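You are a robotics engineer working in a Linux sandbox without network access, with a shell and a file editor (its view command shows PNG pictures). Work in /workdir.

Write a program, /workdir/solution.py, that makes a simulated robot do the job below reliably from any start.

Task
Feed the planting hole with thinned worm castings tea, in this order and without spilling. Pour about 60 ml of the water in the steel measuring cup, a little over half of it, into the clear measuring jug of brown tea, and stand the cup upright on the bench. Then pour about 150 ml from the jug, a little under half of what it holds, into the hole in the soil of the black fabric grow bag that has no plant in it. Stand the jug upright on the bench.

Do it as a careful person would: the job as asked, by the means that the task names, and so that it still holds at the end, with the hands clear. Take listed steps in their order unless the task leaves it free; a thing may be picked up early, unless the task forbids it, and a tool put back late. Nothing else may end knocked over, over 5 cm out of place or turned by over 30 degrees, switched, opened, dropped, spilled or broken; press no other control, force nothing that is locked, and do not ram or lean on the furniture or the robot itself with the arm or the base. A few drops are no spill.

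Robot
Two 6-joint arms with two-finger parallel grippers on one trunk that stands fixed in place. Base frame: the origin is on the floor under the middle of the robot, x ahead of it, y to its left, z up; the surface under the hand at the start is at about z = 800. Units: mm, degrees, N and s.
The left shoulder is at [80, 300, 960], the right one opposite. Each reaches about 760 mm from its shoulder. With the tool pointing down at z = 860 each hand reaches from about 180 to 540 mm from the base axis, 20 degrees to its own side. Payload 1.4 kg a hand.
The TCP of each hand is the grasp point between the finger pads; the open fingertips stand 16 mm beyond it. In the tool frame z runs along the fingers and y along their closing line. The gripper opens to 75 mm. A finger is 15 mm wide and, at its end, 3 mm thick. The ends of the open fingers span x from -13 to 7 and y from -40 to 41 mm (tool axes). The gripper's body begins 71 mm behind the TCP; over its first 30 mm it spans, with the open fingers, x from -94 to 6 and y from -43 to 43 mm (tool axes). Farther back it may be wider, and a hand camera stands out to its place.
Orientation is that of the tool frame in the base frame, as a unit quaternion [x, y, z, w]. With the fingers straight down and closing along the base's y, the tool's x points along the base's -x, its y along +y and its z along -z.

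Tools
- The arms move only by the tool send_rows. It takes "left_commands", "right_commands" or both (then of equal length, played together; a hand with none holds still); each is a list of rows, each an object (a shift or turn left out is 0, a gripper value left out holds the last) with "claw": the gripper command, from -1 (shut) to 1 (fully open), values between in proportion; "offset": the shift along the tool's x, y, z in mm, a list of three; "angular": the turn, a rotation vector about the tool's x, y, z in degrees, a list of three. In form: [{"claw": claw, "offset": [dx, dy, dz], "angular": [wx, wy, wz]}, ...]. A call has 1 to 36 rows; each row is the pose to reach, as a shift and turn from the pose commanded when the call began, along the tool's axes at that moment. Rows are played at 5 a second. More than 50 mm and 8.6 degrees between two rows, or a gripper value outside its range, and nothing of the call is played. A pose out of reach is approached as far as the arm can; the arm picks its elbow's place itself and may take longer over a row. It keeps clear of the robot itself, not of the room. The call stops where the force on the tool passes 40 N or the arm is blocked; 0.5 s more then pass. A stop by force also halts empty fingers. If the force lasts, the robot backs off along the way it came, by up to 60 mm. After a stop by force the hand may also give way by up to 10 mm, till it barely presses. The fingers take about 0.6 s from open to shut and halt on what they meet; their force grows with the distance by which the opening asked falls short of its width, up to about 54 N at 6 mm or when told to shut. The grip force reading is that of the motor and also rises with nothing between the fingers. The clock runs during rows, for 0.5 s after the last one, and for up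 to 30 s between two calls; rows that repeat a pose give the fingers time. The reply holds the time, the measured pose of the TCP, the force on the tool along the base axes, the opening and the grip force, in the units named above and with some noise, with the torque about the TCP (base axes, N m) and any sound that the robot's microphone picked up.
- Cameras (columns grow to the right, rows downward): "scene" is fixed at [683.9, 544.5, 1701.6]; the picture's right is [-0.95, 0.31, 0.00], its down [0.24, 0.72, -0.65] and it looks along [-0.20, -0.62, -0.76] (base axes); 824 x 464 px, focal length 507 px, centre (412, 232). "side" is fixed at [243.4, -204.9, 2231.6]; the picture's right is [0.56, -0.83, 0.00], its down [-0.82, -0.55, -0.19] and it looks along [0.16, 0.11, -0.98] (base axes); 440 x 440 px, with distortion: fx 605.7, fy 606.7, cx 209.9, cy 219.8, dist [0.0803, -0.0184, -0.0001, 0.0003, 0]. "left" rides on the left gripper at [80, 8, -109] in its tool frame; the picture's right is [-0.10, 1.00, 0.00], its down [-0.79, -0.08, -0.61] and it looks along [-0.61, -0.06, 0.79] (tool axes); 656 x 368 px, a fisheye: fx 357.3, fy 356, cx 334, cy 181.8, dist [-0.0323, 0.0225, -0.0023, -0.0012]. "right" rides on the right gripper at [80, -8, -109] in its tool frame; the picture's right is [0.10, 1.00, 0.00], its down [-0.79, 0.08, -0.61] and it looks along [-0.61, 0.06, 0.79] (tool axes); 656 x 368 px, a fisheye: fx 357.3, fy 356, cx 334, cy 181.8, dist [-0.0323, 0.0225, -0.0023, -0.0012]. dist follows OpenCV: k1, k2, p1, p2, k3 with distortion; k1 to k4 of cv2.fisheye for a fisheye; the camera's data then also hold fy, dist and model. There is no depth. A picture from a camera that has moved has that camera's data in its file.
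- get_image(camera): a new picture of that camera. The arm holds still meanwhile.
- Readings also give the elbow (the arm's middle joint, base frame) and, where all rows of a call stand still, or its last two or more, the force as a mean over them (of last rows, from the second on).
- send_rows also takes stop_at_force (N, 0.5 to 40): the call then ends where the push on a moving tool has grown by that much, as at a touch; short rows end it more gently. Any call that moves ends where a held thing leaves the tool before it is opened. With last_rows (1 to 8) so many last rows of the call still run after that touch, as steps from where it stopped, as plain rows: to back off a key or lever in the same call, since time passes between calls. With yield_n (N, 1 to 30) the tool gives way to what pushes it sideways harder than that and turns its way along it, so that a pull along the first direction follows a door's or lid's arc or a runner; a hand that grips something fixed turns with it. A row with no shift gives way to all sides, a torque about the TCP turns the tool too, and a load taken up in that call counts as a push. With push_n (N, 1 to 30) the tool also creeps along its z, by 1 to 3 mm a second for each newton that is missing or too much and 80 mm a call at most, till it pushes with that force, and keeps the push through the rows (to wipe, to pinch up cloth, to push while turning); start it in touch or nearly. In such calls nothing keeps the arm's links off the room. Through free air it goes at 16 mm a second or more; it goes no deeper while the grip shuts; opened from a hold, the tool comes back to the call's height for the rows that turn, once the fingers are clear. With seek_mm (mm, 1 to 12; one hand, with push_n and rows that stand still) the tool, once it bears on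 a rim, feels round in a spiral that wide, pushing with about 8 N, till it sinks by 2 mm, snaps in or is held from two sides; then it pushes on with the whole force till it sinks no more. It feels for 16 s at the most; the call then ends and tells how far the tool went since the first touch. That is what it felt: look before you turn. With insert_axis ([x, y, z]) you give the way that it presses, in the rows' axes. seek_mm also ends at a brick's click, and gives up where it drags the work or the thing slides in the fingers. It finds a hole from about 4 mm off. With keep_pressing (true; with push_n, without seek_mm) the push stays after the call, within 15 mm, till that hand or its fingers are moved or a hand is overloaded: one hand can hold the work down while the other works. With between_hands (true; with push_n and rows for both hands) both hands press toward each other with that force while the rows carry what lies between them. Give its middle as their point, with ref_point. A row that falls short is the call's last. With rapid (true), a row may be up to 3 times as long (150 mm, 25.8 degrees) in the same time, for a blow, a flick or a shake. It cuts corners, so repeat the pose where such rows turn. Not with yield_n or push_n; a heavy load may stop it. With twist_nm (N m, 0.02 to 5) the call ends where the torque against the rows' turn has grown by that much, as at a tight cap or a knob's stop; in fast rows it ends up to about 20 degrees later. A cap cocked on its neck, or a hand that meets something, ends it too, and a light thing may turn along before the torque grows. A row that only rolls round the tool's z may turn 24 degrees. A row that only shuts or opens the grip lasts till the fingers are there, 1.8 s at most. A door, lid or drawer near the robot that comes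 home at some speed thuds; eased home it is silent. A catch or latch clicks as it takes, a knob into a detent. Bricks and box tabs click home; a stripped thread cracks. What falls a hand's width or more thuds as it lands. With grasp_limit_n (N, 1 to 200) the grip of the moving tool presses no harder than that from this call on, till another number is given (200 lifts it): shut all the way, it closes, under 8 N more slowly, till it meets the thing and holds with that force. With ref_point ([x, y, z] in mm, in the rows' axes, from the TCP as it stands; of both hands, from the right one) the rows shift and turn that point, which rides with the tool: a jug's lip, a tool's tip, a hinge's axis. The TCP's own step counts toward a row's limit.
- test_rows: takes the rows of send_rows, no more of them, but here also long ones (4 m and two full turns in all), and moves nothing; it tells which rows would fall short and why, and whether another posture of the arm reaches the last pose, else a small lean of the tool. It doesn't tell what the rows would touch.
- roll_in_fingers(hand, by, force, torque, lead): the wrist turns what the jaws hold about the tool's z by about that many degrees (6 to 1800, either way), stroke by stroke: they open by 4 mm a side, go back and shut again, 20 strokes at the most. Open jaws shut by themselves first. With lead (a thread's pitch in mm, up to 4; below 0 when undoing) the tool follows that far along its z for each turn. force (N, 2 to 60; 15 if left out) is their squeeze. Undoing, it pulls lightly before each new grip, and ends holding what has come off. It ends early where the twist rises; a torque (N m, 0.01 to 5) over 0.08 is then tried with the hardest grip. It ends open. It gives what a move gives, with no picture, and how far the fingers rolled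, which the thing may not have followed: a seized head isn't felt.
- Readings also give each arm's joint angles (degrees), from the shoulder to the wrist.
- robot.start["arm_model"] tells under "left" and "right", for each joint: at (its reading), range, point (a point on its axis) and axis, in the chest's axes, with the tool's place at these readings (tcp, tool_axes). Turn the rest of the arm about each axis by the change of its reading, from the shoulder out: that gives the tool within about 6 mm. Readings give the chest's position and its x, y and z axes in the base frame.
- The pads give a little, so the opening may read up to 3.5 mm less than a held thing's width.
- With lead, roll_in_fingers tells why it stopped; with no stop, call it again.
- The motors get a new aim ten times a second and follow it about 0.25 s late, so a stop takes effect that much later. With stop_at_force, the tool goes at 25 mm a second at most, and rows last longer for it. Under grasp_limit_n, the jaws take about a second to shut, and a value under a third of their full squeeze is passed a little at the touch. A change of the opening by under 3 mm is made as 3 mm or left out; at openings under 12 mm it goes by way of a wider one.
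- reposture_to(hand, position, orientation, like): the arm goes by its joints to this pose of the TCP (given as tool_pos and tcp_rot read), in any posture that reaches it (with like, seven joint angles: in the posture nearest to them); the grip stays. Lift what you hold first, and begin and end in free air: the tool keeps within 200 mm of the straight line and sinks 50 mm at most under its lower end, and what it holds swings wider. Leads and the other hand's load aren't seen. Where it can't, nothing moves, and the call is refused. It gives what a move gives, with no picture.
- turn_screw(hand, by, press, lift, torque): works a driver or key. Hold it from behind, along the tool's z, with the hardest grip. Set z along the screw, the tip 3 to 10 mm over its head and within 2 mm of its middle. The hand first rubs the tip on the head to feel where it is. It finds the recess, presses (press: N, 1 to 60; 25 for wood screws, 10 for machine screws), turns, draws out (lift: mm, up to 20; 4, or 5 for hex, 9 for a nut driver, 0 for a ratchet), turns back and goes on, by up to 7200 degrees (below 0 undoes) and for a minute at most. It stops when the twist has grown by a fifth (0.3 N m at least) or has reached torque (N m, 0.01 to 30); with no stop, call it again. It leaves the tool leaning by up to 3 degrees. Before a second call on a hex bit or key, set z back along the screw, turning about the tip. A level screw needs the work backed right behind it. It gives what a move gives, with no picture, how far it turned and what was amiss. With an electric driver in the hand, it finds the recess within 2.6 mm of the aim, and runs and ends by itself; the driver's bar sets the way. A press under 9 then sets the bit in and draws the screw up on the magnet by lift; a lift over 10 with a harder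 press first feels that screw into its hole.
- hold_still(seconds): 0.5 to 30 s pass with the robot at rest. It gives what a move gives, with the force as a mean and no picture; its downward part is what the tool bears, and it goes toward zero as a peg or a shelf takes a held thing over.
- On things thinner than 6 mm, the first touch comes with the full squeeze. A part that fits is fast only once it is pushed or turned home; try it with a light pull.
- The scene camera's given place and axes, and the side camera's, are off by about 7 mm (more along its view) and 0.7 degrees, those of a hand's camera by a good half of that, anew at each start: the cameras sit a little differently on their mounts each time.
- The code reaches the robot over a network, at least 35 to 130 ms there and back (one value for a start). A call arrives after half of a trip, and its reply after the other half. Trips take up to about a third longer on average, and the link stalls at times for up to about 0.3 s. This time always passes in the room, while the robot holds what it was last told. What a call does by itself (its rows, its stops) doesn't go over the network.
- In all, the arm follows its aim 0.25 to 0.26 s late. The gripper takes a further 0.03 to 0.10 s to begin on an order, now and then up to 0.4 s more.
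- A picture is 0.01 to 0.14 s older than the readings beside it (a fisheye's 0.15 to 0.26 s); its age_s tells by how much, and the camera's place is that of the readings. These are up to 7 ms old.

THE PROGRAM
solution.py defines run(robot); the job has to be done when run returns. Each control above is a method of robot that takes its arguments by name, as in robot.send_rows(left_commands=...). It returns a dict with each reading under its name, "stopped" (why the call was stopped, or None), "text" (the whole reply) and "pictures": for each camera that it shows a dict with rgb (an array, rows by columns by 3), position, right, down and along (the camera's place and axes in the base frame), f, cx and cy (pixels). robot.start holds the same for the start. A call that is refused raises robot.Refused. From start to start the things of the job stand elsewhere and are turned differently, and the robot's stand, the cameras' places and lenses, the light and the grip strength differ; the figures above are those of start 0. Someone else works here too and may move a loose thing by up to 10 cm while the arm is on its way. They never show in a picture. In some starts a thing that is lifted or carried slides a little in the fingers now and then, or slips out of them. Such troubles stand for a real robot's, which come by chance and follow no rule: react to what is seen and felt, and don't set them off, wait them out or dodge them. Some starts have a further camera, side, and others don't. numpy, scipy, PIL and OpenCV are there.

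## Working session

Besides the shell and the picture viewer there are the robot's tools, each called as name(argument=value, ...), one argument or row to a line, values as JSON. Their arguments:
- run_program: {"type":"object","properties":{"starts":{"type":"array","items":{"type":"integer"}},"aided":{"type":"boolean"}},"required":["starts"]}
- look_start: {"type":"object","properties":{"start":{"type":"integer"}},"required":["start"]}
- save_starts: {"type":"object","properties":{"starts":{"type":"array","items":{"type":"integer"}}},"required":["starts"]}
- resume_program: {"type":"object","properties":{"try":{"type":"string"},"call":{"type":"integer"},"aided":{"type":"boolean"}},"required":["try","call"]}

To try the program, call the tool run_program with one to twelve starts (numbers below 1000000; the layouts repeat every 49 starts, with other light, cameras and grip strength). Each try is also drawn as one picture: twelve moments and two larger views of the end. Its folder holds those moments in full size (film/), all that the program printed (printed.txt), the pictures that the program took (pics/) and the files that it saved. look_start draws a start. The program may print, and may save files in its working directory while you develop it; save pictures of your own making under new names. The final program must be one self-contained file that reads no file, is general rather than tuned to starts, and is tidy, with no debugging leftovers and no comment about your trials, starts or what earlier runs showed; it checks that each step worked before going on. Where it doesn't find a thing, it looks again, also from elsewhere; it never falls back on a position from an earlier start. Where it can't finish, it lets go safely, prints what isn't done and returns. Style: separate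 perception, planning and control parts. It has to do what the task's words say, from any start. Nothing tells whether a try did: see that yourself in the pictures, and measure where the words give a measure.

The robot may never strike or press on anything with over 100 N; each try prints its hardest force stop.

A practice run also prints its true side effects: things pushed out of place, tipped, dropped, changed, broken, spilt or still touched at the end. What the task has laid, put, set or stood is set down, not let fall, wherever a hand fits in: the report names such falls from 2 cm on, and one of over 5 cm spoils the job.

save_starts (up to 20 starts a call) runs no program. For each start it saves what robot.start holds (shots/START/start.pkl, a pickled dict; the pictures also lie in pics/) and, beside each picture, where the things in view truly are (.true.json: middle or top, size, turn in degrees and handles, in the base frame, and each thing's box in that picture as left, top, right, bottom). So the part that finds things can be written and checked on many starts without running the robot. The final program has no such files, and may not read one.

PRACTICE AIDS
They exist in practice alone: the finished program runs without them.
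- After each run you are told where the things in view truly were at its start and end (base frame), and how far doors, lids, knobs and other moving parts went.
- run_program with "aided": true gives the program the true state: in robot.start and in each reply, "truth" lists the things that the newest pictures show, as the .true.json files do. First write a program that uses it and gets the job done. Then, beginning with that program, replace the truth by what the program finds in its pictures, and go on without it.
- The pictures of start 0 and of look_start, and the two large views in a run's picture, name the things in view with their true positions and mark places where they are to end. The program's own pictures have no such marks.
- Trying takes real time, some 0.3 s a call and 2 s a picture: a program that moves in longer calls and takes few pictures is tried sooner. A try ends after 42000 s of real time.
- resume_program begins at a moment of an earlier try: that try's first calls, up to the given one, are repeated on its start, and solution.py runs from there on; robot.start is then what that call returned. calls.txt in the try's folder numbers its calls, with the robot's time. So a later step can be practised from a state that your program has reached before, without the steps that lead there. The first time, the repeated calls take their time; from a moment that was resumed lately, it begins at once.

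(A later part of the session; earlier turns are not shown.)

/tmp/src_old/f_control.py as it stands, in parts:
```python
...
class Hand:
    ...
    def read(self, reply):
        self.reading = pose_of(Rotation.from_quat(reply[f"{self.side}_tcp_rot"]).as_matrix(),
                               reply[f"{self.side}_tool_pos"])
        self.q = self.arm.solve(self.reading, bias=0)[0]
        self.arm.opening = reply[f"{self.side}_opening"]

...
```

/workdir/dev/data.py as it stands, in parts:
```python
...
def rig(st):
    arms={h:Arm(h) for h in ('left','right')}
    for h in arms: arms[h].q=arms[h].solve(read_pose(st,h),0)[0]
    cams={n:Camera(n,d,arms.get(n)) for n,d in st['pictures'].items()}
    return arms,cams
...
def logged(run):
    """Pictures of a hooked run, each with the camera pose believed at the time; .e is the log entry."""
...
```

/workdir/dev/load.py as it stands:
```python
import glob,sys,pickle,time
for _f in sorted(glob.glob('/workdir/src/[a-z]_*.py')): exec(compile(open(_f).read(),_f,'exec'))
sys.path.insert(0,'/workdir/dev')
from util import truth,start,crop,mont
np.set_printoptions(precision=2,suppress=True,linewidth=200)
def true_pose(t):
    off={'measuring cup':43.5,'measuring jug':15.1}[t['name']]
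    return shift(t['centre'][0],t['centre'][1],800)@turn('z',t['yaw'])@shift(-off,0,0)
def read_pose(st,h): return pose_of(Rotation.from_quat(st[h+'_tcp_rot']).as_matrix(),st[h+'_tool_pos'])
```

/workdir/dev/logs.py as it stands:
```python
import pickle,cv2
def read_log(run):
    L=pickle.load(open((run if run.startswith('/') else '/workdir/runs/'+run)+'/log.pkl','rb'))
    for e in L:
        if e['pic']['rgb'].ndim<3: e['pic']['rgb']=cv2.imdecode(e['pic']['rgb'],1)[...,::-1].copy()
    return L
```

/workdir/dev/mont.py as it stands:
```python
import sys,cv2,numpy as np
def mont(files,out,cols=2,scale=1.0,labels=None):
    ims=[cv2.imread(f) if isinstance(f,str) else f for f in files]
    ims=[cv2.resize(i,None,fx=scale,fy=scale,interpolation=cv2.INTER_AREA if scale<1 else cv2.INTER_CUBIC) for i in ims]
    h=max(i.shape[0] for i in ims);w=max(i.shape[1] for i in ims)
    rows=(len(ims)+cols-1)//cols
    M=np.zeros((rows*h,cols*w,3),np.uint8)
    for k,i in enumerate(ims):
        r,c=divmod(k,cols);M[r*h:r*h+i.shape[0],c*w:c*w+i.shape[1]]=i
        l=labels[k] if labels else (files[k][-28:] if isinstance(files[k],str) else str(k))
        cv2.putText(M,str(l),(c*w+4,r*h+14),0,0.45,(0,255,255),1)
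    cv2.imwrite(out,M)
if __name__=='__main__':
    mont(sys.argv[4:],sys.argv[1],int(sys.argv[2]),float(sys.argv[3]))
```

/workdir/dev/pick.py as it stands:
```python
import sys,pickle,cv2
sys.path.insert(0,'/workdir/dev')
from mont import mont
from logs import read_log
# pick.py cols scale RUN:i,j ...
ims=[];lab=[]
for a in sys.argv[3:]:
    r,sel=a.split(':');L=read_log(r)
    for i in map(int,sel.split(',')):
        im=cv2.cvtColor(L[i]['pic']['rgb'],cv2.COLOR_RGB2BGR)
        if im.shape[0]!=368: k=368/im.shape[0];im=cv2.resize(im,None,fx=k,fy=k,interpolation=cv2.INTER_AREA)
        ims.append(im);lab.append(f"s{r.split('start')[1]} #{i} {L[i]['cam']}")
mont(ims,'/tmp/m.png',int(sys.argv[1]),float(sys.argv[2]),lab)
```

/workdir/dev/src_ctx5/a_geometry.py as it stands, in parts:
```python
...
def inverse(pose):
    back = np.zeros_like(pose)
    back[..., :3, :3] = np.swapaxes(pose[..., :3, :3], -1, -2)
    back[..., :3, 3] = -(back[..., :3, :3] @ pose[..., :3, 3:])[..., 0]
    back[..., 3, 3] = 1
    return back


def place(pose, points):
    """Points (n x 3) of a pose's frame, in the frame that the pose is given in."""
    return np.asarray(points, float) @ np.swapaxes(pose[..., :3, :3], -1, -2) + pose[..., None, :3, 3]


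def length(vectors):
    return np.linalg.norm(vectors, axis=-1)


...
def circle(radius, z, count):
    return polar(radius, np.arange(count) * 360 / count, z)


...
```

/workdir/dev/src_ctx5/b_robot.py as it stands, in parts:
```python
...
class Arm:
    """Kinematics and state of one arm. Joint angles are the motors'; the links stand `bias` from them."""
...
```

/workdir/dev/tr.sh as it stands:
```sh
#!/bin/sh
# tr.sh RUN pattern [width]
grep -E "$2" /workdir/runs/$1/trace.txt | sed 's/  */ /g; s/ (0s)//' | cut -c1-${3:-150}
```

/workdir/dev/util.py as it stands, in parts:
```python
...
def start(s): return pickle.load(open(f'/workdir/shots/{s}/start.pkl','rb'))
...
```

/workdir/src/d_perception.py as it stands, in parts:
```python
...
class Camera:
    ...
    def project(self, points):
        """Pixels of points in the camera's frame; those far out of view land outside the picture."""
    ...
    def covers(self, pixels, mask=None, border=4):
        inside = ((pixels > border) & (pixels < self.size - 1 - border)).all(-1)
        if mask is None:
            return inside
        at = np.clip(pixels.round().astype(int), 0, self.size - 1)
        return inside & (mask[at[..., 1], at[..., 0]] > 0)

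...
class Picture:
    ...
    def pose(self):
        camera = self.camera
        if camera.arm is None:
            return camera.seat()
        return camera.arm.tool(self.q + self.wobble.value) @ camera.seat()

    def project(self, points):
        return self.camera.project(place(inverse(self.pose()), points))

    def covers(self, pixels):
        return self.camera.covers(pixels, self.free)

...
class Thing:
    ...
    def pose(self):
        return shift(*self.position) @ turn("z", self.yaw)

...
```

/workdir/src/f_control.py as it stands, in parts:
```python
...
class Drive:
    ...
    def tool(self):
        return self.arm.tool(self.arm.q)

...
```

run_program(
  starts=[1,3,8,12,27,34,2,20],
  aided=true,
)

```text
start 1: the program ran to its end; ended at 1820 s after 870 calls; force stops 0; side effects: none; picture: runs/026_start1/film.png
truly, at the start (base frame, mm): measuring cup middle [322.0, -68.0, 826.0], turned 73.0 degrees; measuring jug middle [517.0, -213.0, 872.0], turned 60.0 degrees; potting bench top [760.0, -40.0, 800.0], turned -90.0 degrees; open grow bag middle [500.0, 221.0, 877.0], turned -90.0 degrees; grow bag rim middle [500.0, 220.0, 993.0]; potting scoop middle [635.0, -520.0, 821.0], turned -28.0 degrees
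truly, at the end (base frame, mm): measuring cup middle [355.0, -103.0, 826.0], turned 82.0 degrees; measuring jug middle [349.0, -315.0, 872.0], turned -149.0 degrees; potting bench top [760.0, -40.0, 800.0], turned -90.0 degrees; open grow bag middle [500.0, 220.0, 877.0], turned -90.0 degrees; grow bag rim middle [499.0, 219.0, 993.0]
Held up: the cup has slid in the fingers.
Held up: no free way for the left arm.
Held up: the right arm was stopped: stopped in row 20 (right hand): the held thing left the tool; the commanded pose is now the measured one.
Held up: the jug is not in the fingers.
Held up: the jug is not in the fingers.
Held up: the jug is not in the fingers.
Held up: too little tea has run.
Held up: the jug was not found standing on the bench.
Water added: 60 ml. Tea poured: 145 ml.
 184.0 ** MOVED measuring cup [322.0, -68.0, 826.0] 73.0 -> [336.0, -65.0, 827.0] 61.0 tilt 2 tcp [261.8, 336.7, 1191.5] [333.0, -
 367.3 ** MOVED measuring cup [342.0, -46.0, 826.0] 95.0 -> [339.0, -42.0, 825.0] 108.0 tilt 4 tcp [262.1, 335.6, 1190.8] [317.1, 
 610.2 ** MOVED measuring jug [517.0, -213.0, 872.0] 60.0 -> [520.0, -207.0, 874.0] 66.0 tilt 2 tcp [221.1, -85.4, 993.2] [470.5, 
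slides 6

start 3: the program ran to its end; ended at 1364 s after 642 calls; force stops 0; side effects: spilled 19 ml or g; something was spilt; picture: runs/026_start3/film.png
truly, at the start (base frame, mm): measuring cup middle [370.0, -102.0, 826.0], turned 159.0 degrees; measuring jug middle [575.0, -48.0, 872.0], turned -163.0 degrees; potting bench top [810.0, -40.0, 800.0], turned -90.0 degrees; open grow bag middle [550.0, 221.0, 877.0], turned -90.0 degrees; grow bag rim middle [550.0, 220.0, 993.0]; potting scoop middle [685.0, -520.0, 821.0], turned -28.0 degrees; plant label middle [620.0, -665.0, 801.0], turned -75.0 degrees; mycorrhizae pouch middle [809.0, -122.0, 854.0], turned -121.0 degrees
truly, at the end (base frame, mm): measuring cup middle [414.0, -358.0, 826.0], turned -142.0 degrees; measuring jug middle [491.0, -134.0, 872.0], turned -101.0 degrees; potting bench top [810.0, -40.0, 800.0], turned -90.0 degrees; open grow bag middle [550.0, 220.0, 877.0], turned -90.0 degrees; grow bag rim middle [550.0, 220.0, 993.0]
Held up: the right arm cannot reach along a straight move.
Held up: the right arm was stopped: stopped in row 19 (right hand): the held thing left the tool; the commanded pose is now the measured one.
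Held up: the left arm was stopped: stopped in row 14 (left hand): the held thing left the tool; the commanded pose is now the measured one.
Held up: the jug is not in the fingers.
Held up: the left arm was stopped: stopped in row 16 (left hand): the held thing left the tool; the commanded pose is now the measured one.
Held up: the left arm was stopped: stopped in row 15 (left hand): the held thing left the tool; the commanded pose is now the measured one.
Held up: the jug is not in the fingers.
Water added: 56 ml. Tea poured: 290 ml.
 147.9 ** MOVED measuring cup [370.0, -102.0, 826.0] 159.0 -> [375.0, -105.0, 826.0] 168.0 tilt 1 tcp [262.3, 336.5, 1192.3] [398.
 276.3 !! [('stopped', 'stopped in row 19 (right hand): the held thing left the tool; the commanded pose is now the measured one')
 346.0 ** MOVED measuring cup [383.0, -156.0, 826.0] -155.0 -> [388.0, -150.0, 826.0] -164.0 tilt 2 tcp [261.2, 333.7, 1192.4] [41
slides 2

start 8: the program ran to its end; ended at 1476 s after 742 calls; force stops 0; side effects: none; picture: runs/026_start8/film.png
truly, at the start (base frame, mm): measuring cup middle [335.0, -126.0, 826.0], turned -55.0 degrees; measuring jug middle [535.0, -104.0, 872.0], turned -97.0 degrees; potting bench top [760.0, -40.0, 800.0], turned -90.0 degrees; open grow bag middle [500.0, 221.0, 877.0], turned -90.0 degrees; potting scoop middle [635.0, -520.0, 821.0], turned -28.0 degrees; grow bag rim middle [500.0, 220.0, 993.0]; mycorrhizae pouch middle [759.0, -122.0, 854.0], turned -121.0 degrees; plant label middle [570.0, -665.0, 801.0], turned -75.0 degrees; pouch top middle [819.0, -157.0, 927.0]
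truly, at the end (base frame, mm): measuring cup middle [356.0, -303.0, 826.0], turned -72.0 degrees; measuring jug middle [555.0, -136.0, 872.0], turned -118.0 degrees; potting bench top [760.0, -40.0, 800.0], turned -90.0 degrees; open grow bag middle [500.0, 220.0, 877.0], turned -90.0 degrees; grow bag rim middle [500.0, 220.0, 993.0]
Held up: the right arm was stopped: stopped in row 20 (right hand): the held thing left the tool; the commanded pose is now the measured one.
Held up: the right arm was stopped: stopped in row 1 (right hand): the held thing left the tool; the commanded pose is now the measured one.
Held up: the right arm was stopped: stopped in row 19 (right hand): the held thing left the tool; the commanded pose is now the measured one.
Held up: the jug is not in the fingers.
Held up: the jug is not in the fingers.
Held up: the tea's level could not be read.
Held up: the left arm was stopped: stopped in row 20 (left hand): the held thing left the tool; the commanded pose is now the measured one.
Held up: the tea's level could not be read.
Held up: the tea's level could not be read.
Not done: pouring the tea into the hole and standing the jug.
Water added: 57 ml. Tea poured: 0 ml.
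 158.6 ** MOVED measuring cup [335.0, -126.0, 826.0] -55.0 -> [335.0, -130.0, 826.0] -65.0 tilt 1 tcp [262.8, 334.9, 1192.6] [303.
 352.3 ** MOVED measuring jug [535.0, -104.0, 872.0] -97.0 -> [544.0, -104.0, 872.0] -89.0 tilt 0 tcp [325.7, 10.4, 1125.9] [529.5
 369.9 !! [('stopped', 'stopped in row 20 (right hand): the held thing left the tool; the commanded pose is now the measured one')
slides 4

start 12: the program ran to its end; ended at 627 s after 322 calls; force stops 0; side effects: none; picture: runs/026_start12/film.png
truly, at the start (base frame, mm): measuring cup middle [372.0, -186.0, 826.0], turned 150.0 degrees; measuring jug middle [591.0, -183.0, 872.0], turned 84.0 degrees; potting bench top [810.0, -90.0, 800.0], turned -90.0 degrees; open grow bag middle [550.0, 171.0, 877.0], turned -90.0 degrees; grow bag rim middle [550.0, 170.0, 993.0]; potting scoop middle [685.0, -570.0, 821.0], turned -28.0 degrees; mycorrhizae pouch middle [809.0, -172.0, 854.0], turned -121.0 degrees
truly, at the end (base frame, mm): measuring cup middle [368.0, -198.0, 826.0], turned 158.0 degrees; measuring jug middle [587.0, -179.0, 872.0], turned 78.0 degrees; potting bench top [810.0, -90.0, 800.0], turned -90.0 degrees; open grow bag middle [549.0, 167.0, 877.0], turned -91.0 degrees; grow bag rim middle [549.0, 167.0, 993.0]
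Water added: 55 ml. Tea poured: 151 ml.
slides 3

start 27: the program ran to its end; ended at 1676 s after 781 calls; force stops 0; side effects: none; picture: runs/026_start27/film.png
truly, at the start (base frame, mm): measuring cup middle [358.0, -233.0, 826.0], turned 134.0 degrees; measuring jug middle [545.0, -156.0, 872.0], turned -86.0 degrees; potting bench top [810.0, -90.0, 800.0], turned -90.0 degrees; open grow bag middle [550.0, 171.0, 877.0], turned -90.0 degrees; grow bag rim middle [550.0, 170.0, 993.0]; potting scoop middle [685.0, -570.0, 821.0], turned -28.0 degrees; mycorrhizae pouch middle [809.0, -172.0, 854.0], turned -121.0 degrees
truly, at the end (base frame, mm): measuring cup middle [350.0, -334.0, 826.0], turned 144.0 degrees; measuring jug middle [483.0, -169.0, 872.0], turned -118.0 degrees; potting bench top [810.0, -90.0, 800.0], turned -90.0 degrees; open grow bag middle [550.0, 170.0, 877.0], turned -90.0 degrees; mycorrhizae pouch middle [809.0, -172.0, 854.0], turned -121.0 degrees; pouch top middle [869.0, -207.0, 927.0]; grow bag rim middle [550.0, 170.0, 993.0]; potting scoop middle [685.0, -570.0, 821.0], turned -28.0 degrees; measuring spoon middle [860.0, -44.0, 804.0], turned -25.0 degrees; worm castings sack middle [993.0, -321.0, 905.0], turned -125.0 degrees
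Held up: the right arm was stopped: stopped in row 15 (right hand): the held thing left the tool; the commanded pose is now the measured one.
Held up: the jug has slid in the fingers.
Held up: the jug is not in the fingers.
Held up: the left arm was stopped: stopped in row 18 (left hand): the held thing left the tool; the commanded pose is now the measured one.
Held up: the left arm was stopped: stopped in row 20 (left hand): the held thing left the tool; the commanded pose is now the measured one.
Held up: the left arm was stopped: stopped in row 15 (left hand): the held thing left the tool; the commanded pose is now the measured one.
Held up: the tea's level could not be read.
Held up: the cup was not found standing on the bench.
Held up: the cup was not found standing on the bench.
Not done: pouring the tea into the hole and standing the jug.
Water added: 59 ml. Tea poured: 0 ml.
 350.9 ** MOVED measuring jug [545.0, -156.0, 872.0] -86.0 -> [552.0, -156.0, 872.0] -79.0 tilt 0 tcp [248.7, 147.4, 942.6] [556.0
 375.6 !! [('stopped', 'stopped in row 15 (right hand): the held thing left the tool; the commanded pose is now the measured one')
 718.0 ** MOVED measuring jug [467.0, -188.0, 872.0] -137.0 -> [469.0, -194.0, 872.0] -131.0 tilt 0 tcp [416.6, -236.7, 854.3] [60
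slides 2

start 34: the program ran to its end; ended at 1660 s after 747 calls; force stops 0; side effects: measuring jug tipped; spilled 362 ml or g; measuring jug was dropped, not set down; something was spilt; picture: runs/026_start34/film.png
truly, at the start (base frame, mm): measuring cup middle [336.0, -95.0, 826.0], turned -59.0 degrees; measuring jug middle [581.0, -162.0, 872.0], turned -42.0 degrees; potting bench top [810.0, -40.0, 800.0], turned -90.0 degrees; open grow bag middle [550.0, 221.0, 877.0], turned -90.0 degrees; grow bag rim middle [550.0, 220.0, 993.0]; potting scoop middle [685.0, -520.0, 821.0], turned -28.0 degrees; plant label middle [620.0, -665.0, 801.0], turned -75.0 degrees
truly, at the end (base frame, mm): measuring cup middle [331.0, -37.0, 826.0], turned -129.0 degrees; measuring jug middle [663.0, -127.0, 851.0], turned -65.0 degrees; potting bench top [810.0, -40.0, 800.0], turned -90.0 degrees; open grow bag middle [550.0, 221.0, 877.0], turned -90.0 degrees; grow bag rim middle [550.0, 220.0, 993.0]
Held up: the cup does not show where it was.
Held up: the cup has slid in the fingers.
Held up: the cup has slid in the fingers.
Held up: the cup does not show where it was.
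Held up: the right arm was stopped: stopped in row 12 (right hand): the held thing left the tool; the commanded pose is now the measured one.
Held up: the jug was not found standing on the bench.
Held up: the jug was not found standing on the bench.
Held up: the jug was not found standing on the bench.
Held up: the jug was not found standing on the bench.
Held up: the jug was not found standing on the bench.
Held up: the jug was not found standing on the bench.
Held up: the jug was not found standing on the bench.
Held up: the jug was not found standing on the bench.
Not done: pouring the tea into the hole and standing the jug.
Water added: 58 ml. Tea poured: 0 ml.
 508.4 ** MOVED measuring cup [366.0, -106.0, 826.0] -82.0 -> [366.0, -104.0, 826.0] -90.0 tilt 1 tcp [262.3, 335.5, 1192.3] [395.
 780.3 !! [('stopped', 'stopped in row 12 (right hand): the held thing left the tool; the commanded pose is now the measured one')
slides 2

start 2: the program ran to its end; ended at 1529 s after 760 calls; force stops 0; side effects: none; picture: runs/026_start2/film.png
truly, at the start (base frame, mm): measuring cup middle [413.0, -133.0, 826.0], turned -25.0 degrees; measuring jug middle [586.0, -215.0, 872.0], turned 96.0 degrees; potting bench top [860.0, -90.0, 800.0], turned -90.0 degrees; open grow bag middle [600.0, 171.0, 877.0], turned -90.0 degrees; grow bag rim middle [600.0, 170.0, 993.0]; potting scoop middle [735.0, -570.0, 821.0], turned -28.0 degrees
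truly, at the end (base frame, mm): measuring cup middle [443.0, -299.0, 826.0], turned -27.0 degrees; measuring jug middle [460.0, -106.0, 872.0], turned -146.0 degrees; potting bench top [860.0, -90.0, 800.0], turned -90.0 degrees; open grow bag middle [599.0, 168.0, 877.0], turned -91.0 degrees; grow bag rim middle [599.0, 167.0, 993.0]
Held up: the right arm was stopped: stopped in row 20 (right hand): the held thing left the tool; the commanded pose is now the measured one.
Held up: the left arm was stopped: stopped in row 17 (left hand): the held thing left the tool; the commanded pose is now the measured one.
Held up: the tea's level could not be read.
Held up: the tea's level could not be read.
Held up: the left arm was stopped: stopped in row 18 (left hand): the held thing left the tool; the commanded pose is now the measured one.
Water added: 55 ml. Tea poured: 143 ml.
 134.4 ** MOVED measuring cup [413.0, -133.0, 826.0] -25.0 -> [421.0, -127.0, 826.0] -17.0 tilt 0 tcp [260.8, 335.2, 1192.4] [385.
 305.9 ** MOVED measuring jug [586.0, -215.0, 872.0] 96.0 -> [591.0, -212.0, 872.0] 89.0 tilt 0 tcp [329.5, -43.8, 1028.0] [580.0,
 322.3 !! [('stopped', 'stopped in row 20 (right hand): the held thing left the tool; the commanded pose is now the measured one')
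slides 8

start 20: the program ran to its end; ended at 672 s after 364 calls; force stops 0; side effects: none; picture: runs/026_start20/film.png
truly, at the start (base frame, mm): measuring cup middle [382.0, -230.0, 826.0], turned -104.0 degrees; measuring jug middle [590.0, -189.0, 872.0], turned -80.0 degrees; potting bench top [810.0, -40.0, 800.0], turned -90.0 degrees; open grow bag middle [550.0, 221.0, 877.0], turned -90.0 degrees; grow bag rim middle [550.0, 220.0, 993.0]; potting scoop middle [685.0, -520.0, 821.0], turned -28.0 degrees; plant label middle [620.0, -665.0, 801.0], turned -75.0 degrees; mycorrhizae pouch middle [809.0, -122.0, 854.0], turned -121.0 degrees
truly, at the end (base frame, mm): measuring cup middle [393.0, -441.0, 826.0], turned -102.0 degrees; measuring jug middle [554.0, -175.0, 872.0], turned -145.0 degrees; potting bench top [810.0, -40.0, 800.0], turned -90.0 degrees; open grow bag middle [549.0, 219.0, 877.0], turned -91.0 degrees; grow bag rim middle [549.0, 218.0, 993.0]
Water added: 61 ml. Tea poured: 161 ml.
 408.9 ** MOVED measuring jug [556.0, -175.0, 878.0] -142.0 -> [550.0, -176.0, 872.0] -143.0 tilt 0 tcp [262.6, 335.1, 1194.6] [47
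slides 1
```

```bash
cd /workdir; for s in 8 27 2 12 20; do echo == $s; dev/tr.sh 026_start$s "own pic|grip +(left|right) +[0-9]{1,2}\.|take .*jug|left the tool.*\]| opening " 95 | awk '!/grip (left|right) (75|42|32|3[0-9]|4[0-9]|7[0-9])/' | sed 's/TRUE.*//; s/!!.*/LOST/; s/ q \[.*//; s/ERR top//; s/ tilt 0$//' | awk '$1>290' | head -16; done
```

```text
== 8
 303.3 down pic 41 open 4.3  [-6.9 8.3 5.7] rot [ 1.9 -2.1 -14.1] tilt 3
 347.4 own pic 46  [-1.4 7.5 -0.5] rot [-0.1 0. 0.9]
 353.4 own pic 48  [ 5. 7.6 -0.5] rot [-0.1 0. 8.8]
 364.2 grip right 8.6 
 369.9 LOST
 369.9 opening right 8.6 0.0 tilt 6 slide
 372.1 down pic 50 open 0.0  [ 24. -17.8 -89.9] rot [-5.1 3.5 35.3]
 372.8 LOST
 438.7 own pic 55  [-4.2 6.9 -0.4] rot [-0.1 -0.1 1.1]
 450.6 own pic 57  [ 2.3 3.7 -0.4] rot [-0.1 -0. 5.9]
 461.5 grip right 8.4 
 465.8 LOST
 465.8 opening right 8.4 0.8 tilt 3 slide
 467.9 down pic 59 open 0.8  [ 10.9 1.1 -79.9] rot [-2.8 1.3 13.5]
 548.6 own pic 65  [-1.8 5.2 -0.4] rot [-0.1 -0.1 1.3]
 557.6 own pic 67  [ 0.8 4. -0.4] rot [-0.1 -0.1 7.4]
== 27
 340.2 own pic 45  [-11.5 4.6 -0.2] rot [-0.1 -0. -0.3]
 352.1 own pic 47  [-6.1 4. -0.2] rot [-0.1 -0. 7.4]
 372.3 grip right 8.4 
 375.6 LOST
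 375.6 opening right 8.4 0.0 tilt 4 slide
 377.8 down pic 49 open 0.0  [ -0.4 1.4 -67.5] rot [-2.8 2.3 9.2]
 461.1 own pic 55  [-12. 4.3 -0.3] rot [-0.1 -0. 0.9]
 469.0 own pic 57  [-12.4 4.8 -0.3] rot [-0.1 -0. 0.9]
 479.9 grip right 5.5 
 485.1 opening right 5.5 2.6 tilt 1 slide
 499.8 ** SLID jug [-3.8 17.4 4. ] [-6.6 7.9 2.5] opening 2.6
 501.3 ** SLID jug [ 0.9 -16.6 -4.8] [ 6.1 -8.4 -2.7] opening 2.6
 513.5 down pic 62 open 2.6  [ -5.6 10.2 -32.5] rot [-1. 1.5 11. ]
 584.6 own pic 67  [-14.3 4.5 -0.2] rot [-0.1 -0. 1.1]
 592.5 own pic 69  [-12.6 3.6 -0.2] rot [-0.1 -0. 1.1]
 600.4 grip right 4.3 
== 2
 298.4 own pic 40  [-2.8 -7.4 -0.5] rot [ 0.1 0. -0.1]
 307.0 own pic 42  [ 0.6 -4.5 -0.5] rot [ 0.1 0. -6.8]
 317.5 grip right 8.5 
 322.3 LOST
 322.3 opening right 8.5 0.0 tilt 3 slide
 324.3 ** SLID jug [ -47.7 -138.7 4.5] [-91.4 1.9 -52.3] opening 0.0
 324.3 down pic 44 open 0.0  [ 29.6 11.9 -76.7] rot [ -3.7 2.1 169.9]
 390.2 own pic 49  [-1.2 -7.3 -0.2] rot [-0.1 0. -1.8]
 401.7 own pic 51  [-1.2 -7.3 -0.2] rot [-0.1 0. -1.8]
 409.0 grip right 7.0 
 413.7 take right jug grip az -113 lean 45
 439.3 down pic 56 open 6.9  [-4.2 -3.4 3.6] rot [-0.4 -1.1 -1.8] tilt 2
 506.1 own pic 61  [-0.8 -6.2 -0.3] rot [-0.1 0.1 -0.3]
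 514.9 own pic 63  [ 1.6 -10. -0.3] rot [-0.1 0.1 7. ]
 535.0 grip left 8.5 
 539.1 LOST
== 12
 331.0 own pic 41  [ 6.2 -5.5 -0.3] rot [ 0.1 -0. 0.1]
 337.2 own pic 43  [ 6.6 -5.5 -0.3] rot [ 0.1 -0. 0.1]
 342.4 grip left 9.6 
 348.6 take left jug grip az 2 lean 66
 352.0 ** SLID jug [-0.4 0.8 8.7] [-5.3 9.4 -1.3] opening 9.6
 381.6 ** SLID jug [ 2. -4.4 -3.8] [ 2.3 -19.4 -0.1] opening 9.6
 584.6 down pic 78 open 9.6  [ 0.2 -1. 4. ] rot [ 1.2 -0.4 -4.7] tilt 1
== 20
 293.7 down pic 40 open 4.9  [-1.2 -7.8 6.1] rot [ 0.6 0.1 -1.9] tilt 1
 344.5 own pic 45  [ 2.9 -1.1 -0.2] rot [-0.1 -0. -0. ]
 353.3 own pic 47  [ 5.8 -2.8 -0.3] rot [-0.1 -0. 4.6]
 363.4 grip right 8.7 
 371.0 take right jug grip az -2 lean 55
 384.2 ** SLID jug [ 2. 0.2 -5.7] [-2.4 -8.7 -1.4] opening 8.7
 404.9 down pic 52 open 8.4  [ 26.3 -16.3 -9.6] rot [-0.8 7.1 -1.7] tilt 7
 455.0 own pic 56  [ 4. -3. -0.3] rot [-0.1 0.1 2.9]
 462.5 own pic 58  [ 0.9 -6.8 -0.4] rot [-0.1 0.1 7.3]
 477.6 grip left 9.0 
 482.2 opening left 9.0 8.4 tilt 2 slide
 485.1 take left jug grip az -10 lean 52
 625.2 down pic 82 open 8.1  [ 5.4 -0.6 1.4] rot [-1.3 0.4 1.4] tilt 2
```

```bash
cd /workdir && python3 dev/pick.py 2 1 026_start12:41,43,44 026_start8:46,48,49 && echo ok
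```

```text
ok
```

View /tmp/m.png

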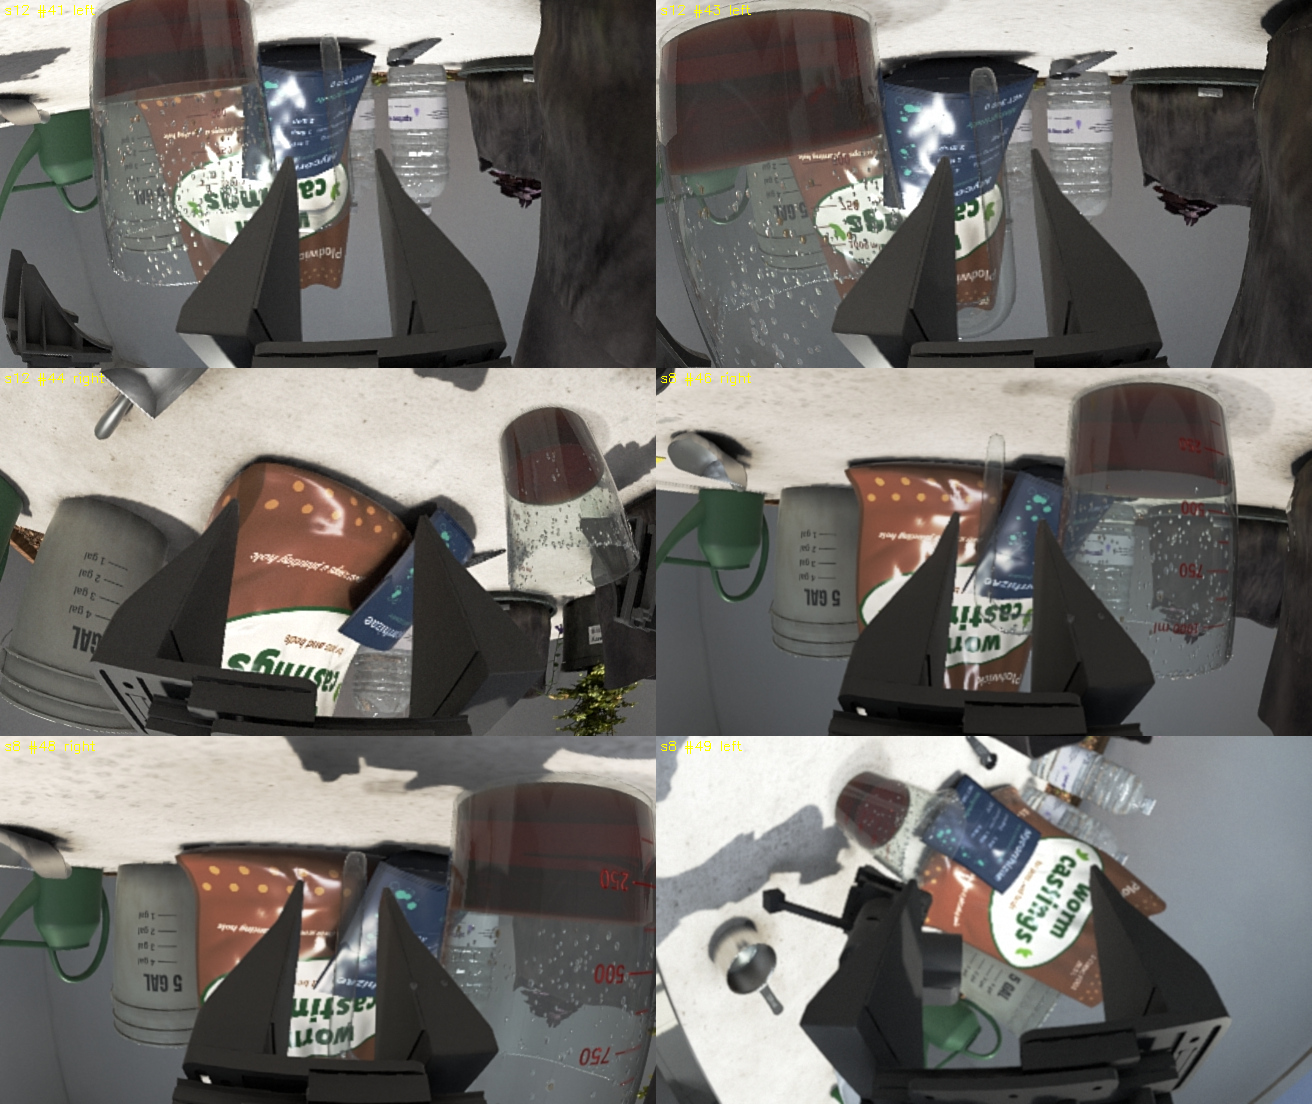

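```bash
cd /workdir
cat > /tmp/f.py <<'E'
import sys; sys.path.insert(0,'/workdir/dev')
exec(open('/workdir/dev/data.py').read())
from mont import mont
c=[]
for run in ('026_start8','026_start20','026_start12','026_start2'):
    for p in logged(run):
        if p.camera.name not in ('left','right'): continue
        o='left' if p.camera.name=='right' else 'right'
        T=p.e['tool'] if p.e.get('holder')==o else Arm(o).tool(p.e['q'][o])
        eye=place(inverse(T),p.pose()[None,:3,3])[0]-[60,0,-110]
        px=p.project(place(T,[(80,0,-109),(0,0,-80),(110,0,-130)]))
        if p.camera.covers(px,p.camera.open_view).all(): c.append((abs(eye[1])/length(eye)*(300/length(eye))**.5,run,p.index,p,T,o))
c.sort(key=lambda x:-x[0]);ims=[];lab=[]
for s,run,i,p,T,o in c[:24:3]:
    k=1.6;X,Z=np.meshgrid(np.arange(-60,140,1/k),np.arange(30,-190,-1/k))
    px=p.project(place(T,np.stack([X,0*X+(8 if o=='left' else -8),Z],-1).reshape(-1,3))).reshape(*X.shape,2).astype(np.float32)
    im=cv2.remap(p.e['pic']['rgb'][...,::-1].copy(),px[...,0],px[...,1],cv2.INTER_CUBIC);im=(255*(im/255.)**.6).astype(np.uint8)
    for x in range(-60,140,20):
        for z in range(20,-190,-20): cv2.circle(im,(int((x+60)*k),int((30-z)*k)),1,(0,200,0) if x and z else (0,0,255),-1)
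    cv2.circle(im,(int(145*k),int(139*k)),int(26*k),(255,0,0),1)
    ims.append(im);lab.append(f'{run[4:]} {i} {s:.2f}')
mont(ims,'/tmp/m.png',4,1,lab)
E
OMP_NUM_THREADS=1 python3 /tmp/f.py && echo ok
```

```text
ok
```

View /tmp/m.png

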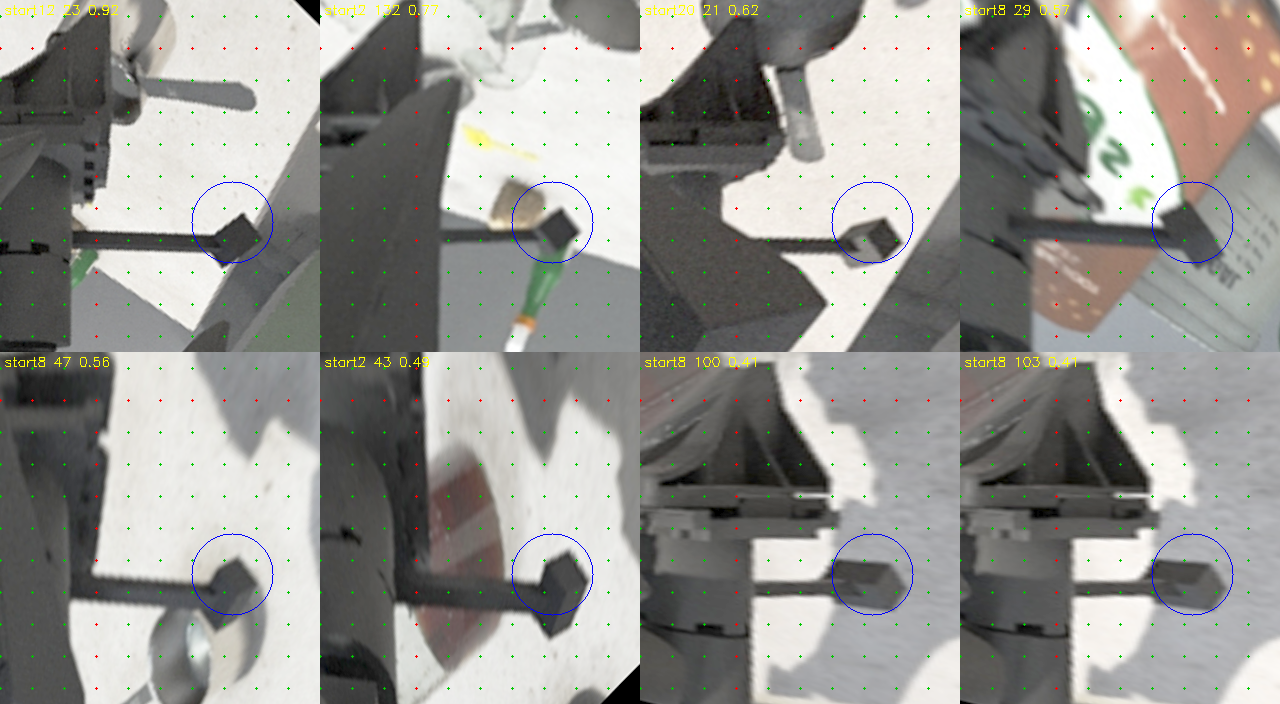

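```bash
cd /workdir; cat > /tmp/f.py <<'E'
import sys; sys.path.insert(0,'/workdir/dev')
exec(open('/workdir/dev/data.py').read())
from mont import mont
ims=[]
for run,i in (('026_start8',46),('026_start12',41)):
    p=logged(run)[i];side=p.camera.name;c=rig(start(0))[1][side];c.focal,c.centre,c.dist=p.camera.focal,p.camera.centre,p.camera.dist
    k=4;Y,Z=np.meshgrid(np.arange(-70,70,1/k),np.arange(30,-80,-1/k))
    px=c.project(place(inverse(c.given),np.stack([0*Y+8,Y,Z],-1).reshape(-1,3))).reshape(*Y.shape,2).astype(np.float32)
    im=cv2.remap(p.e['pic']['rgb'][...,::-1].copy(),px[...,0],px[...,1],cv2.INTER_CUBIC);im=(255*(im/255.)**.5).astype(np.uint8)
    for y in range(-70,70,10):
        for z in range(30,-80,-10): cv2.circle(im,((y+70)*k,(30-z)*k),2,(0,255,0) if y and z else (0,0,255),-1)
    ims.append(im)
p=logged('026_start12')[41];im=p.e['pic']['rgb'][235:368,0:133,::-1];ims.append(cv2.resize((255*(im/255.)**.5).astype(np.uint8),None,fx=3.3,fy=3.3,interpolation=cv2.INTER_CUBIC))
mont(ims,'/tmp/m.png',3,.85)
E
OMP_NUM_THREADS=1 python3 /tmp/f.py && echo ok
```

```text
ok
```

View /tmp/m.png

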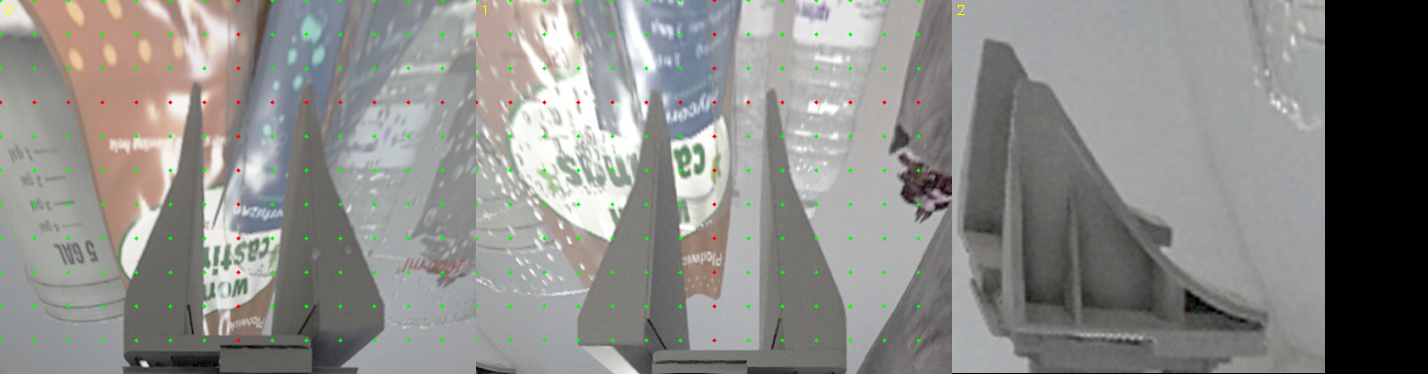

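```bash
cd /workdir; for s in 12 20 2 1 3; do echo == $s; t=$(grep -E "take left" runs/026_start$s/trace.txt | tail -1 | awk '{print $1}'); dev/tr.sh 026_start$s "gauge|record|recount|pouring| go |lifted|Held" 150 | awk -v t=$t '$1>=t-1' | sed 's/ERR top//; s/pic [0-9]* open/o/; s/\[[^]]*\] [0-9]* o/ o/' | head -14; done
```

```text
== 12
 348.6 lifted o 9.6  [ 4.7 -7.3 -9.1] rot [ 1.6 0.1 -0.2] tilt 2
 355.9 gauge pic 47 BAD merit 0.33 vis 1.00 size 36 321.5 ml [-26.5 -14.9 -1.3]
 365.3 gauge pic 48 BAD merit 0.50 vis 1.00 size 43 322.7 ml [-17. -5.7 -6.5]
 373.8 gauge pic 49 ok merit 0.66 vis 1.00 size 38 348.8 ml [-12.8 -0.9 -12.2]
 373.8 record jug done 0.0 lag 0.0
 390.5 go 56.8 60.6 85.0  o 9.6  [ 6.2 5.7 -12.4] rot [-2. 9.7 4.2] tilt 43
 413.5 pouring 60.7 o 9.6  [ 5.5 10.6 -6.2] rot [-1.2 6.6 6.2] tilt 62
 436.1 gauge pic 58 ok merit 0.87 vis 1.00 size 35 229.0 ml [-18. 3. 10.]
 436.1 record jug done 119.8 lag 1.9
 450.2 go 60.7 62.3 30.2  o 9.6  [-3.7 -8. 6.1] rot [-0.1 3.4 1. ] tilt 41
 470.6 pouring 62.1 o 9.6  [-3.3 -1.4 6.6] rot [-0. 2.9 -0.8] tilt 63
 494.9 gauge pic 67 ok merit 0.94 vis 1.00 size 34 210.2 ml [-10.5 4.1 2.9]
 494.9 record jug done 138.6 lag 2.3
 510.6 go 62.1 62.7 11.4  o 9.6  [-4.5 -4.9 3.9] rot [-0.1 3.6 -3.1] tilt 41
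== 20
 485.1 lifted o 8.4  [ 7.7 0.8 -4.7] rot [0.4 3.2 1.9] tilt 3
 491.9 gauge pic 62 ok merit 0.85 vis 1.00 size 43 334.7 ml [-3. 1.1 -1.9]
 491.9 record jug done 0.0 lag 0.0
 505.0 go 57.0 60.9 85.0  o 8.4  [ 1.1 -0.1 -2.9] rot [-0.1 3.7 0.1] tilt 43
 524.8 pouring 60.6 o 8.4  [-0.9 -1.6 -3. ] rot [-0.6 3.5 -0.4] tilt 63
 549.4 gauge pic 71 ok merit 0.88 vis 1.00 size 38 211.8 ml [-2.2 -2. -0.5]
 549.4 record jug done 122.8 lag 1.3
 561.6 go 60.6 62.0 27.2  o 8.4  [ 2.8 -1.3 -3.5] rot [-0.5 3.8 -0.5] tilt 43
 582.2 pouring 62.0 o 8.4  [ 2.2 -3.8 -3.8] rot [-0.7 4. -2.2] tilt 65
 602.4 gauge pic 80 ok merit 0.88 vis 1.00 size 37 179.3 ml [-1.6 -1.8 -0.2]
 602.4 record jug done 155.3 lag 1.1
 665.9 recount jug 186.0 done 161.3
== 2
1324.9 lifted o 8.7  [ 3.5 -10.9 -1.6] rot [-0.5 2. 0.1] tilt 3
1331.7 gauge pic 146 ok merit 0.78 vis 1.00 size 55 357.2 ml [-3. 4.3 -4.2]
1331.7 record jug done 0.0 lag 0.0
1346.2 go 56.9 60.8 85.0  o 8.7  [ 5.7 -12.1 -0.5] rot [-0.5 3.4 -0.5] tilt 42
1368.2 pouring 60.6 o 8.6  [ 7.6 -14. -1. ] rot [ 0.1 3.6 -2.2] tilt 63
1388.2 gauge pic 155 ok merit 0.90 vis 1.00 size 48 229.8 ml [-1.4 3.1 -2.7]
1388.2 record jug done 127.3 lag 1.2
1402.8 go 60.6 61.8 22.7  o 8.5  [ 5.5 -11.7 -0.6] rot [-0.7 3.1 -0.2] tilt 42
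1428.8 pouring 61.6 o 8.5  [ 6. -13.2 -0.9] rot [-0.3 3.7 -1. ] tilt 64
1449.0 gauge pic 164 ok merit 0.89 vis 1.00 size 47 210.9 ml [-1.4 2.8 -2.1]
1449.0 record jug done 146.2 lag 1.2
1521.5 recount jug 205.2 done 142.8
== 1
1583.0 lifted o 9.5  [11.7 8.7 -7.6] rot [ 0.8 -0.3 3.9] tilt 1
1589.1 gauge pic 179 ok merit 0.74 vis 1.00 size 48 213.7 ml [-1.2 -1.3 -6. ]
1589.1 record jug done 128.5 lag 2.0
1605.3 go 62.6 62.6 0.0  o 9.5  [-6.2 13.4 0.7] rot [-0.1 1.5 3.5] tilt 41
1627.2 pouring 62.3 o 9.5  [-5.7 11. 0.9] rot [-0.4 2.5 1.8] tilt 63
1650.5 gauge pic 188 ok merit 0.94 vis 1.00 size 47 196.8 ml [-1.3 -2.9 -7. ]
1650.5 record jug done 145.4 lag 2.3
1775.3 PRINT Held up: the jug was not found standing on the bench.
== 3
1221.9 lifted o 9.7  [12.3 3.5 -7.9] rot [-0.2 0.5 1.6] tilt 0
1228.1 gauge pic 139 ok merit 0.68 vis 1.00 size 61 347.7 ml [ 2.4 4.9 -5.8]
1228.1 record jug done 0.0 lag 0.0
1243.0 go 56.7 60.6 85.0  o 9.7  [ 3.6 -6.1 -13.2] rot [-0.6 0.1 3.1] tilt 41
1262.6 pouring 60.5 o 9.7  [ 9.4 2.1 -1.8] rot [0.2 1.8 1.1] tilt 61
1284.5 gauge pic 148 ok merit 0.77 vis 1.00 size 49 -1.2 ml [ 8.2 -6.3 45.2]
1284.5 record jug done 348.9 lag -16.5
1351.3 recount jug 63.3 done 290.1
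```

```bash
cd /workdir && awk '$1>1215 && $1<1355' runs/026_start3/trace.txt | sed 's/  */ /g' | cut -c1-170; python3 dev/pick.py 3 0.66 026_start3:139,143,144,145,146,148 && echo ok
```

```text
1215.6 grip left 9.7 TRUE [ 448.5 -331.2 800.3] yaw -142.0 tilt 0 TRUE [ 500.7 -120.1 800.7] yaw -104.0 tilt 0 (0s)
1221.9 fit jug pic 137 1.66 [ 0.8 -0.7 8.1] ang 3 tilt 0.3>0.5 (0.3s)
1221.9 lifted pic 138 open 9.7 ERR top [12.3 3.5 -7.9] rot [-0.2 0.5 1.6] tilt 0
1221.9 take left jug grip az -5 lean 60 q [-60.1 58. 48.6 18.1 -38.7 -22.2] (5s)
1228.1 gauge pic 139 ok merit 0.68 vis 1.00 size 61 347.7 ml [ 2.4 4.9 -5.8] (0s)
1228.1 record jug done 0.0 lag 0.0 (0s)
1228.1 pic 140 scene bag [542.4 205.4] yaw 0 top 236.7 n5 strain 177 TRUE [550. 220. 800.] yaw -90.0 tilt 0
1228.1 pic 141 side bag [542.4 205.3] yaw 0 top 237.0 n6 strain 178 TRUE [550. 220. 800.] yaw -90.0 tilt 0
1243.0 go 56.7 60.6 85.0 [ 538.5 190.8 1065. ] 75 pic 142 open 9.7 ERR top [ 3.6 -6.1 -13.2] rot [-0.6 0.1 3.1] tilt 41
1243.0 fit jug pic 143 1.41 [ 0.5 -9.8 -10.5] ang 2 tilt 40.1>40.4 (0.4s)
1245.5 fit jug pic 144 1.42 [-0. 0.1 -0.2] ang 0 tilt 49.9>50.0 (0.3s)
1262.6 pouring 60.5 pic 145 open 9.7 ERR top [ 9.4 2.1 -1.8] rot [0.2 1.8 1.1] tilt 61
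1265.5 fit jug pic 146 1.44 [-0.2 0. -0.1] ang 0 tilt 40.2>40.4 (0.3s)
1276.3 ** SLID jug [ 1. -3.8 12.1] [-0.7 0.8 -0.2] opening 9.7
1279.2 fit jug pic 147 1.48 [ 1.1 -1. -8.2] ang 1 tilt 0.5>0.4 (0.3s)
1284.5 gauge pic 148 ok merit 0.77 vis 1.00 size 49 -1.2 ml [ 8.2 -6.3 45.2] (0s)
1284.5 record jug done 348.9 lag -16.5 (0s)
1292.2 fit jug pic 149 1.49 [ 0. 0.1 -0.1] ang 0 tilt 0.1>0.2 (0.3s)
1304.5 feel [5, 3, 5, 10, 14]
1304.5 down pic 150 open 9.7 ERR top [11.8 6.3 -6. ] rot [-0.5 -0. 3.1] tilt 2
1308.3 grip left 31.5 TRUE [ 448.5 -331.2 800.3] yaw -142.0 tilt 0 TRUE [ 493.8 -119.3 799.7] yaw -101.0 tilt 0 (0s)
1310.5 set_down [ 488.5 -124.1] yaw -108 (1s)
1310.5 NO PATH left [-64.3 44.9 68.8 17. -38.3 -27.1] [ 10. -35. 90. 70. 0. 0.]
1310.5 orient cup 30 -144.0 margin 11.58
1314.5 pic 151 right jug [ 485.3 -118.3] yaw -109 top 12.6 n1 strain 190 TRUE [ 493.8 -119.3 799.7] yaw -101.0 tilt 0
1314.5 pic 151 right cup MISS
1331.9 pic 152 right jug MISS
1344.9 pic 153 right jug [ 485.7 -119.5] yaw -109 top 14.2 n2 strain 192 TRUE [ 493.8 -119.3 799.7] yaw -101.0 tilt 0
1351.3 pic 154 right jug MISS
1351.3 recount jug 63.3 done 290.1 (0s)
ok
```

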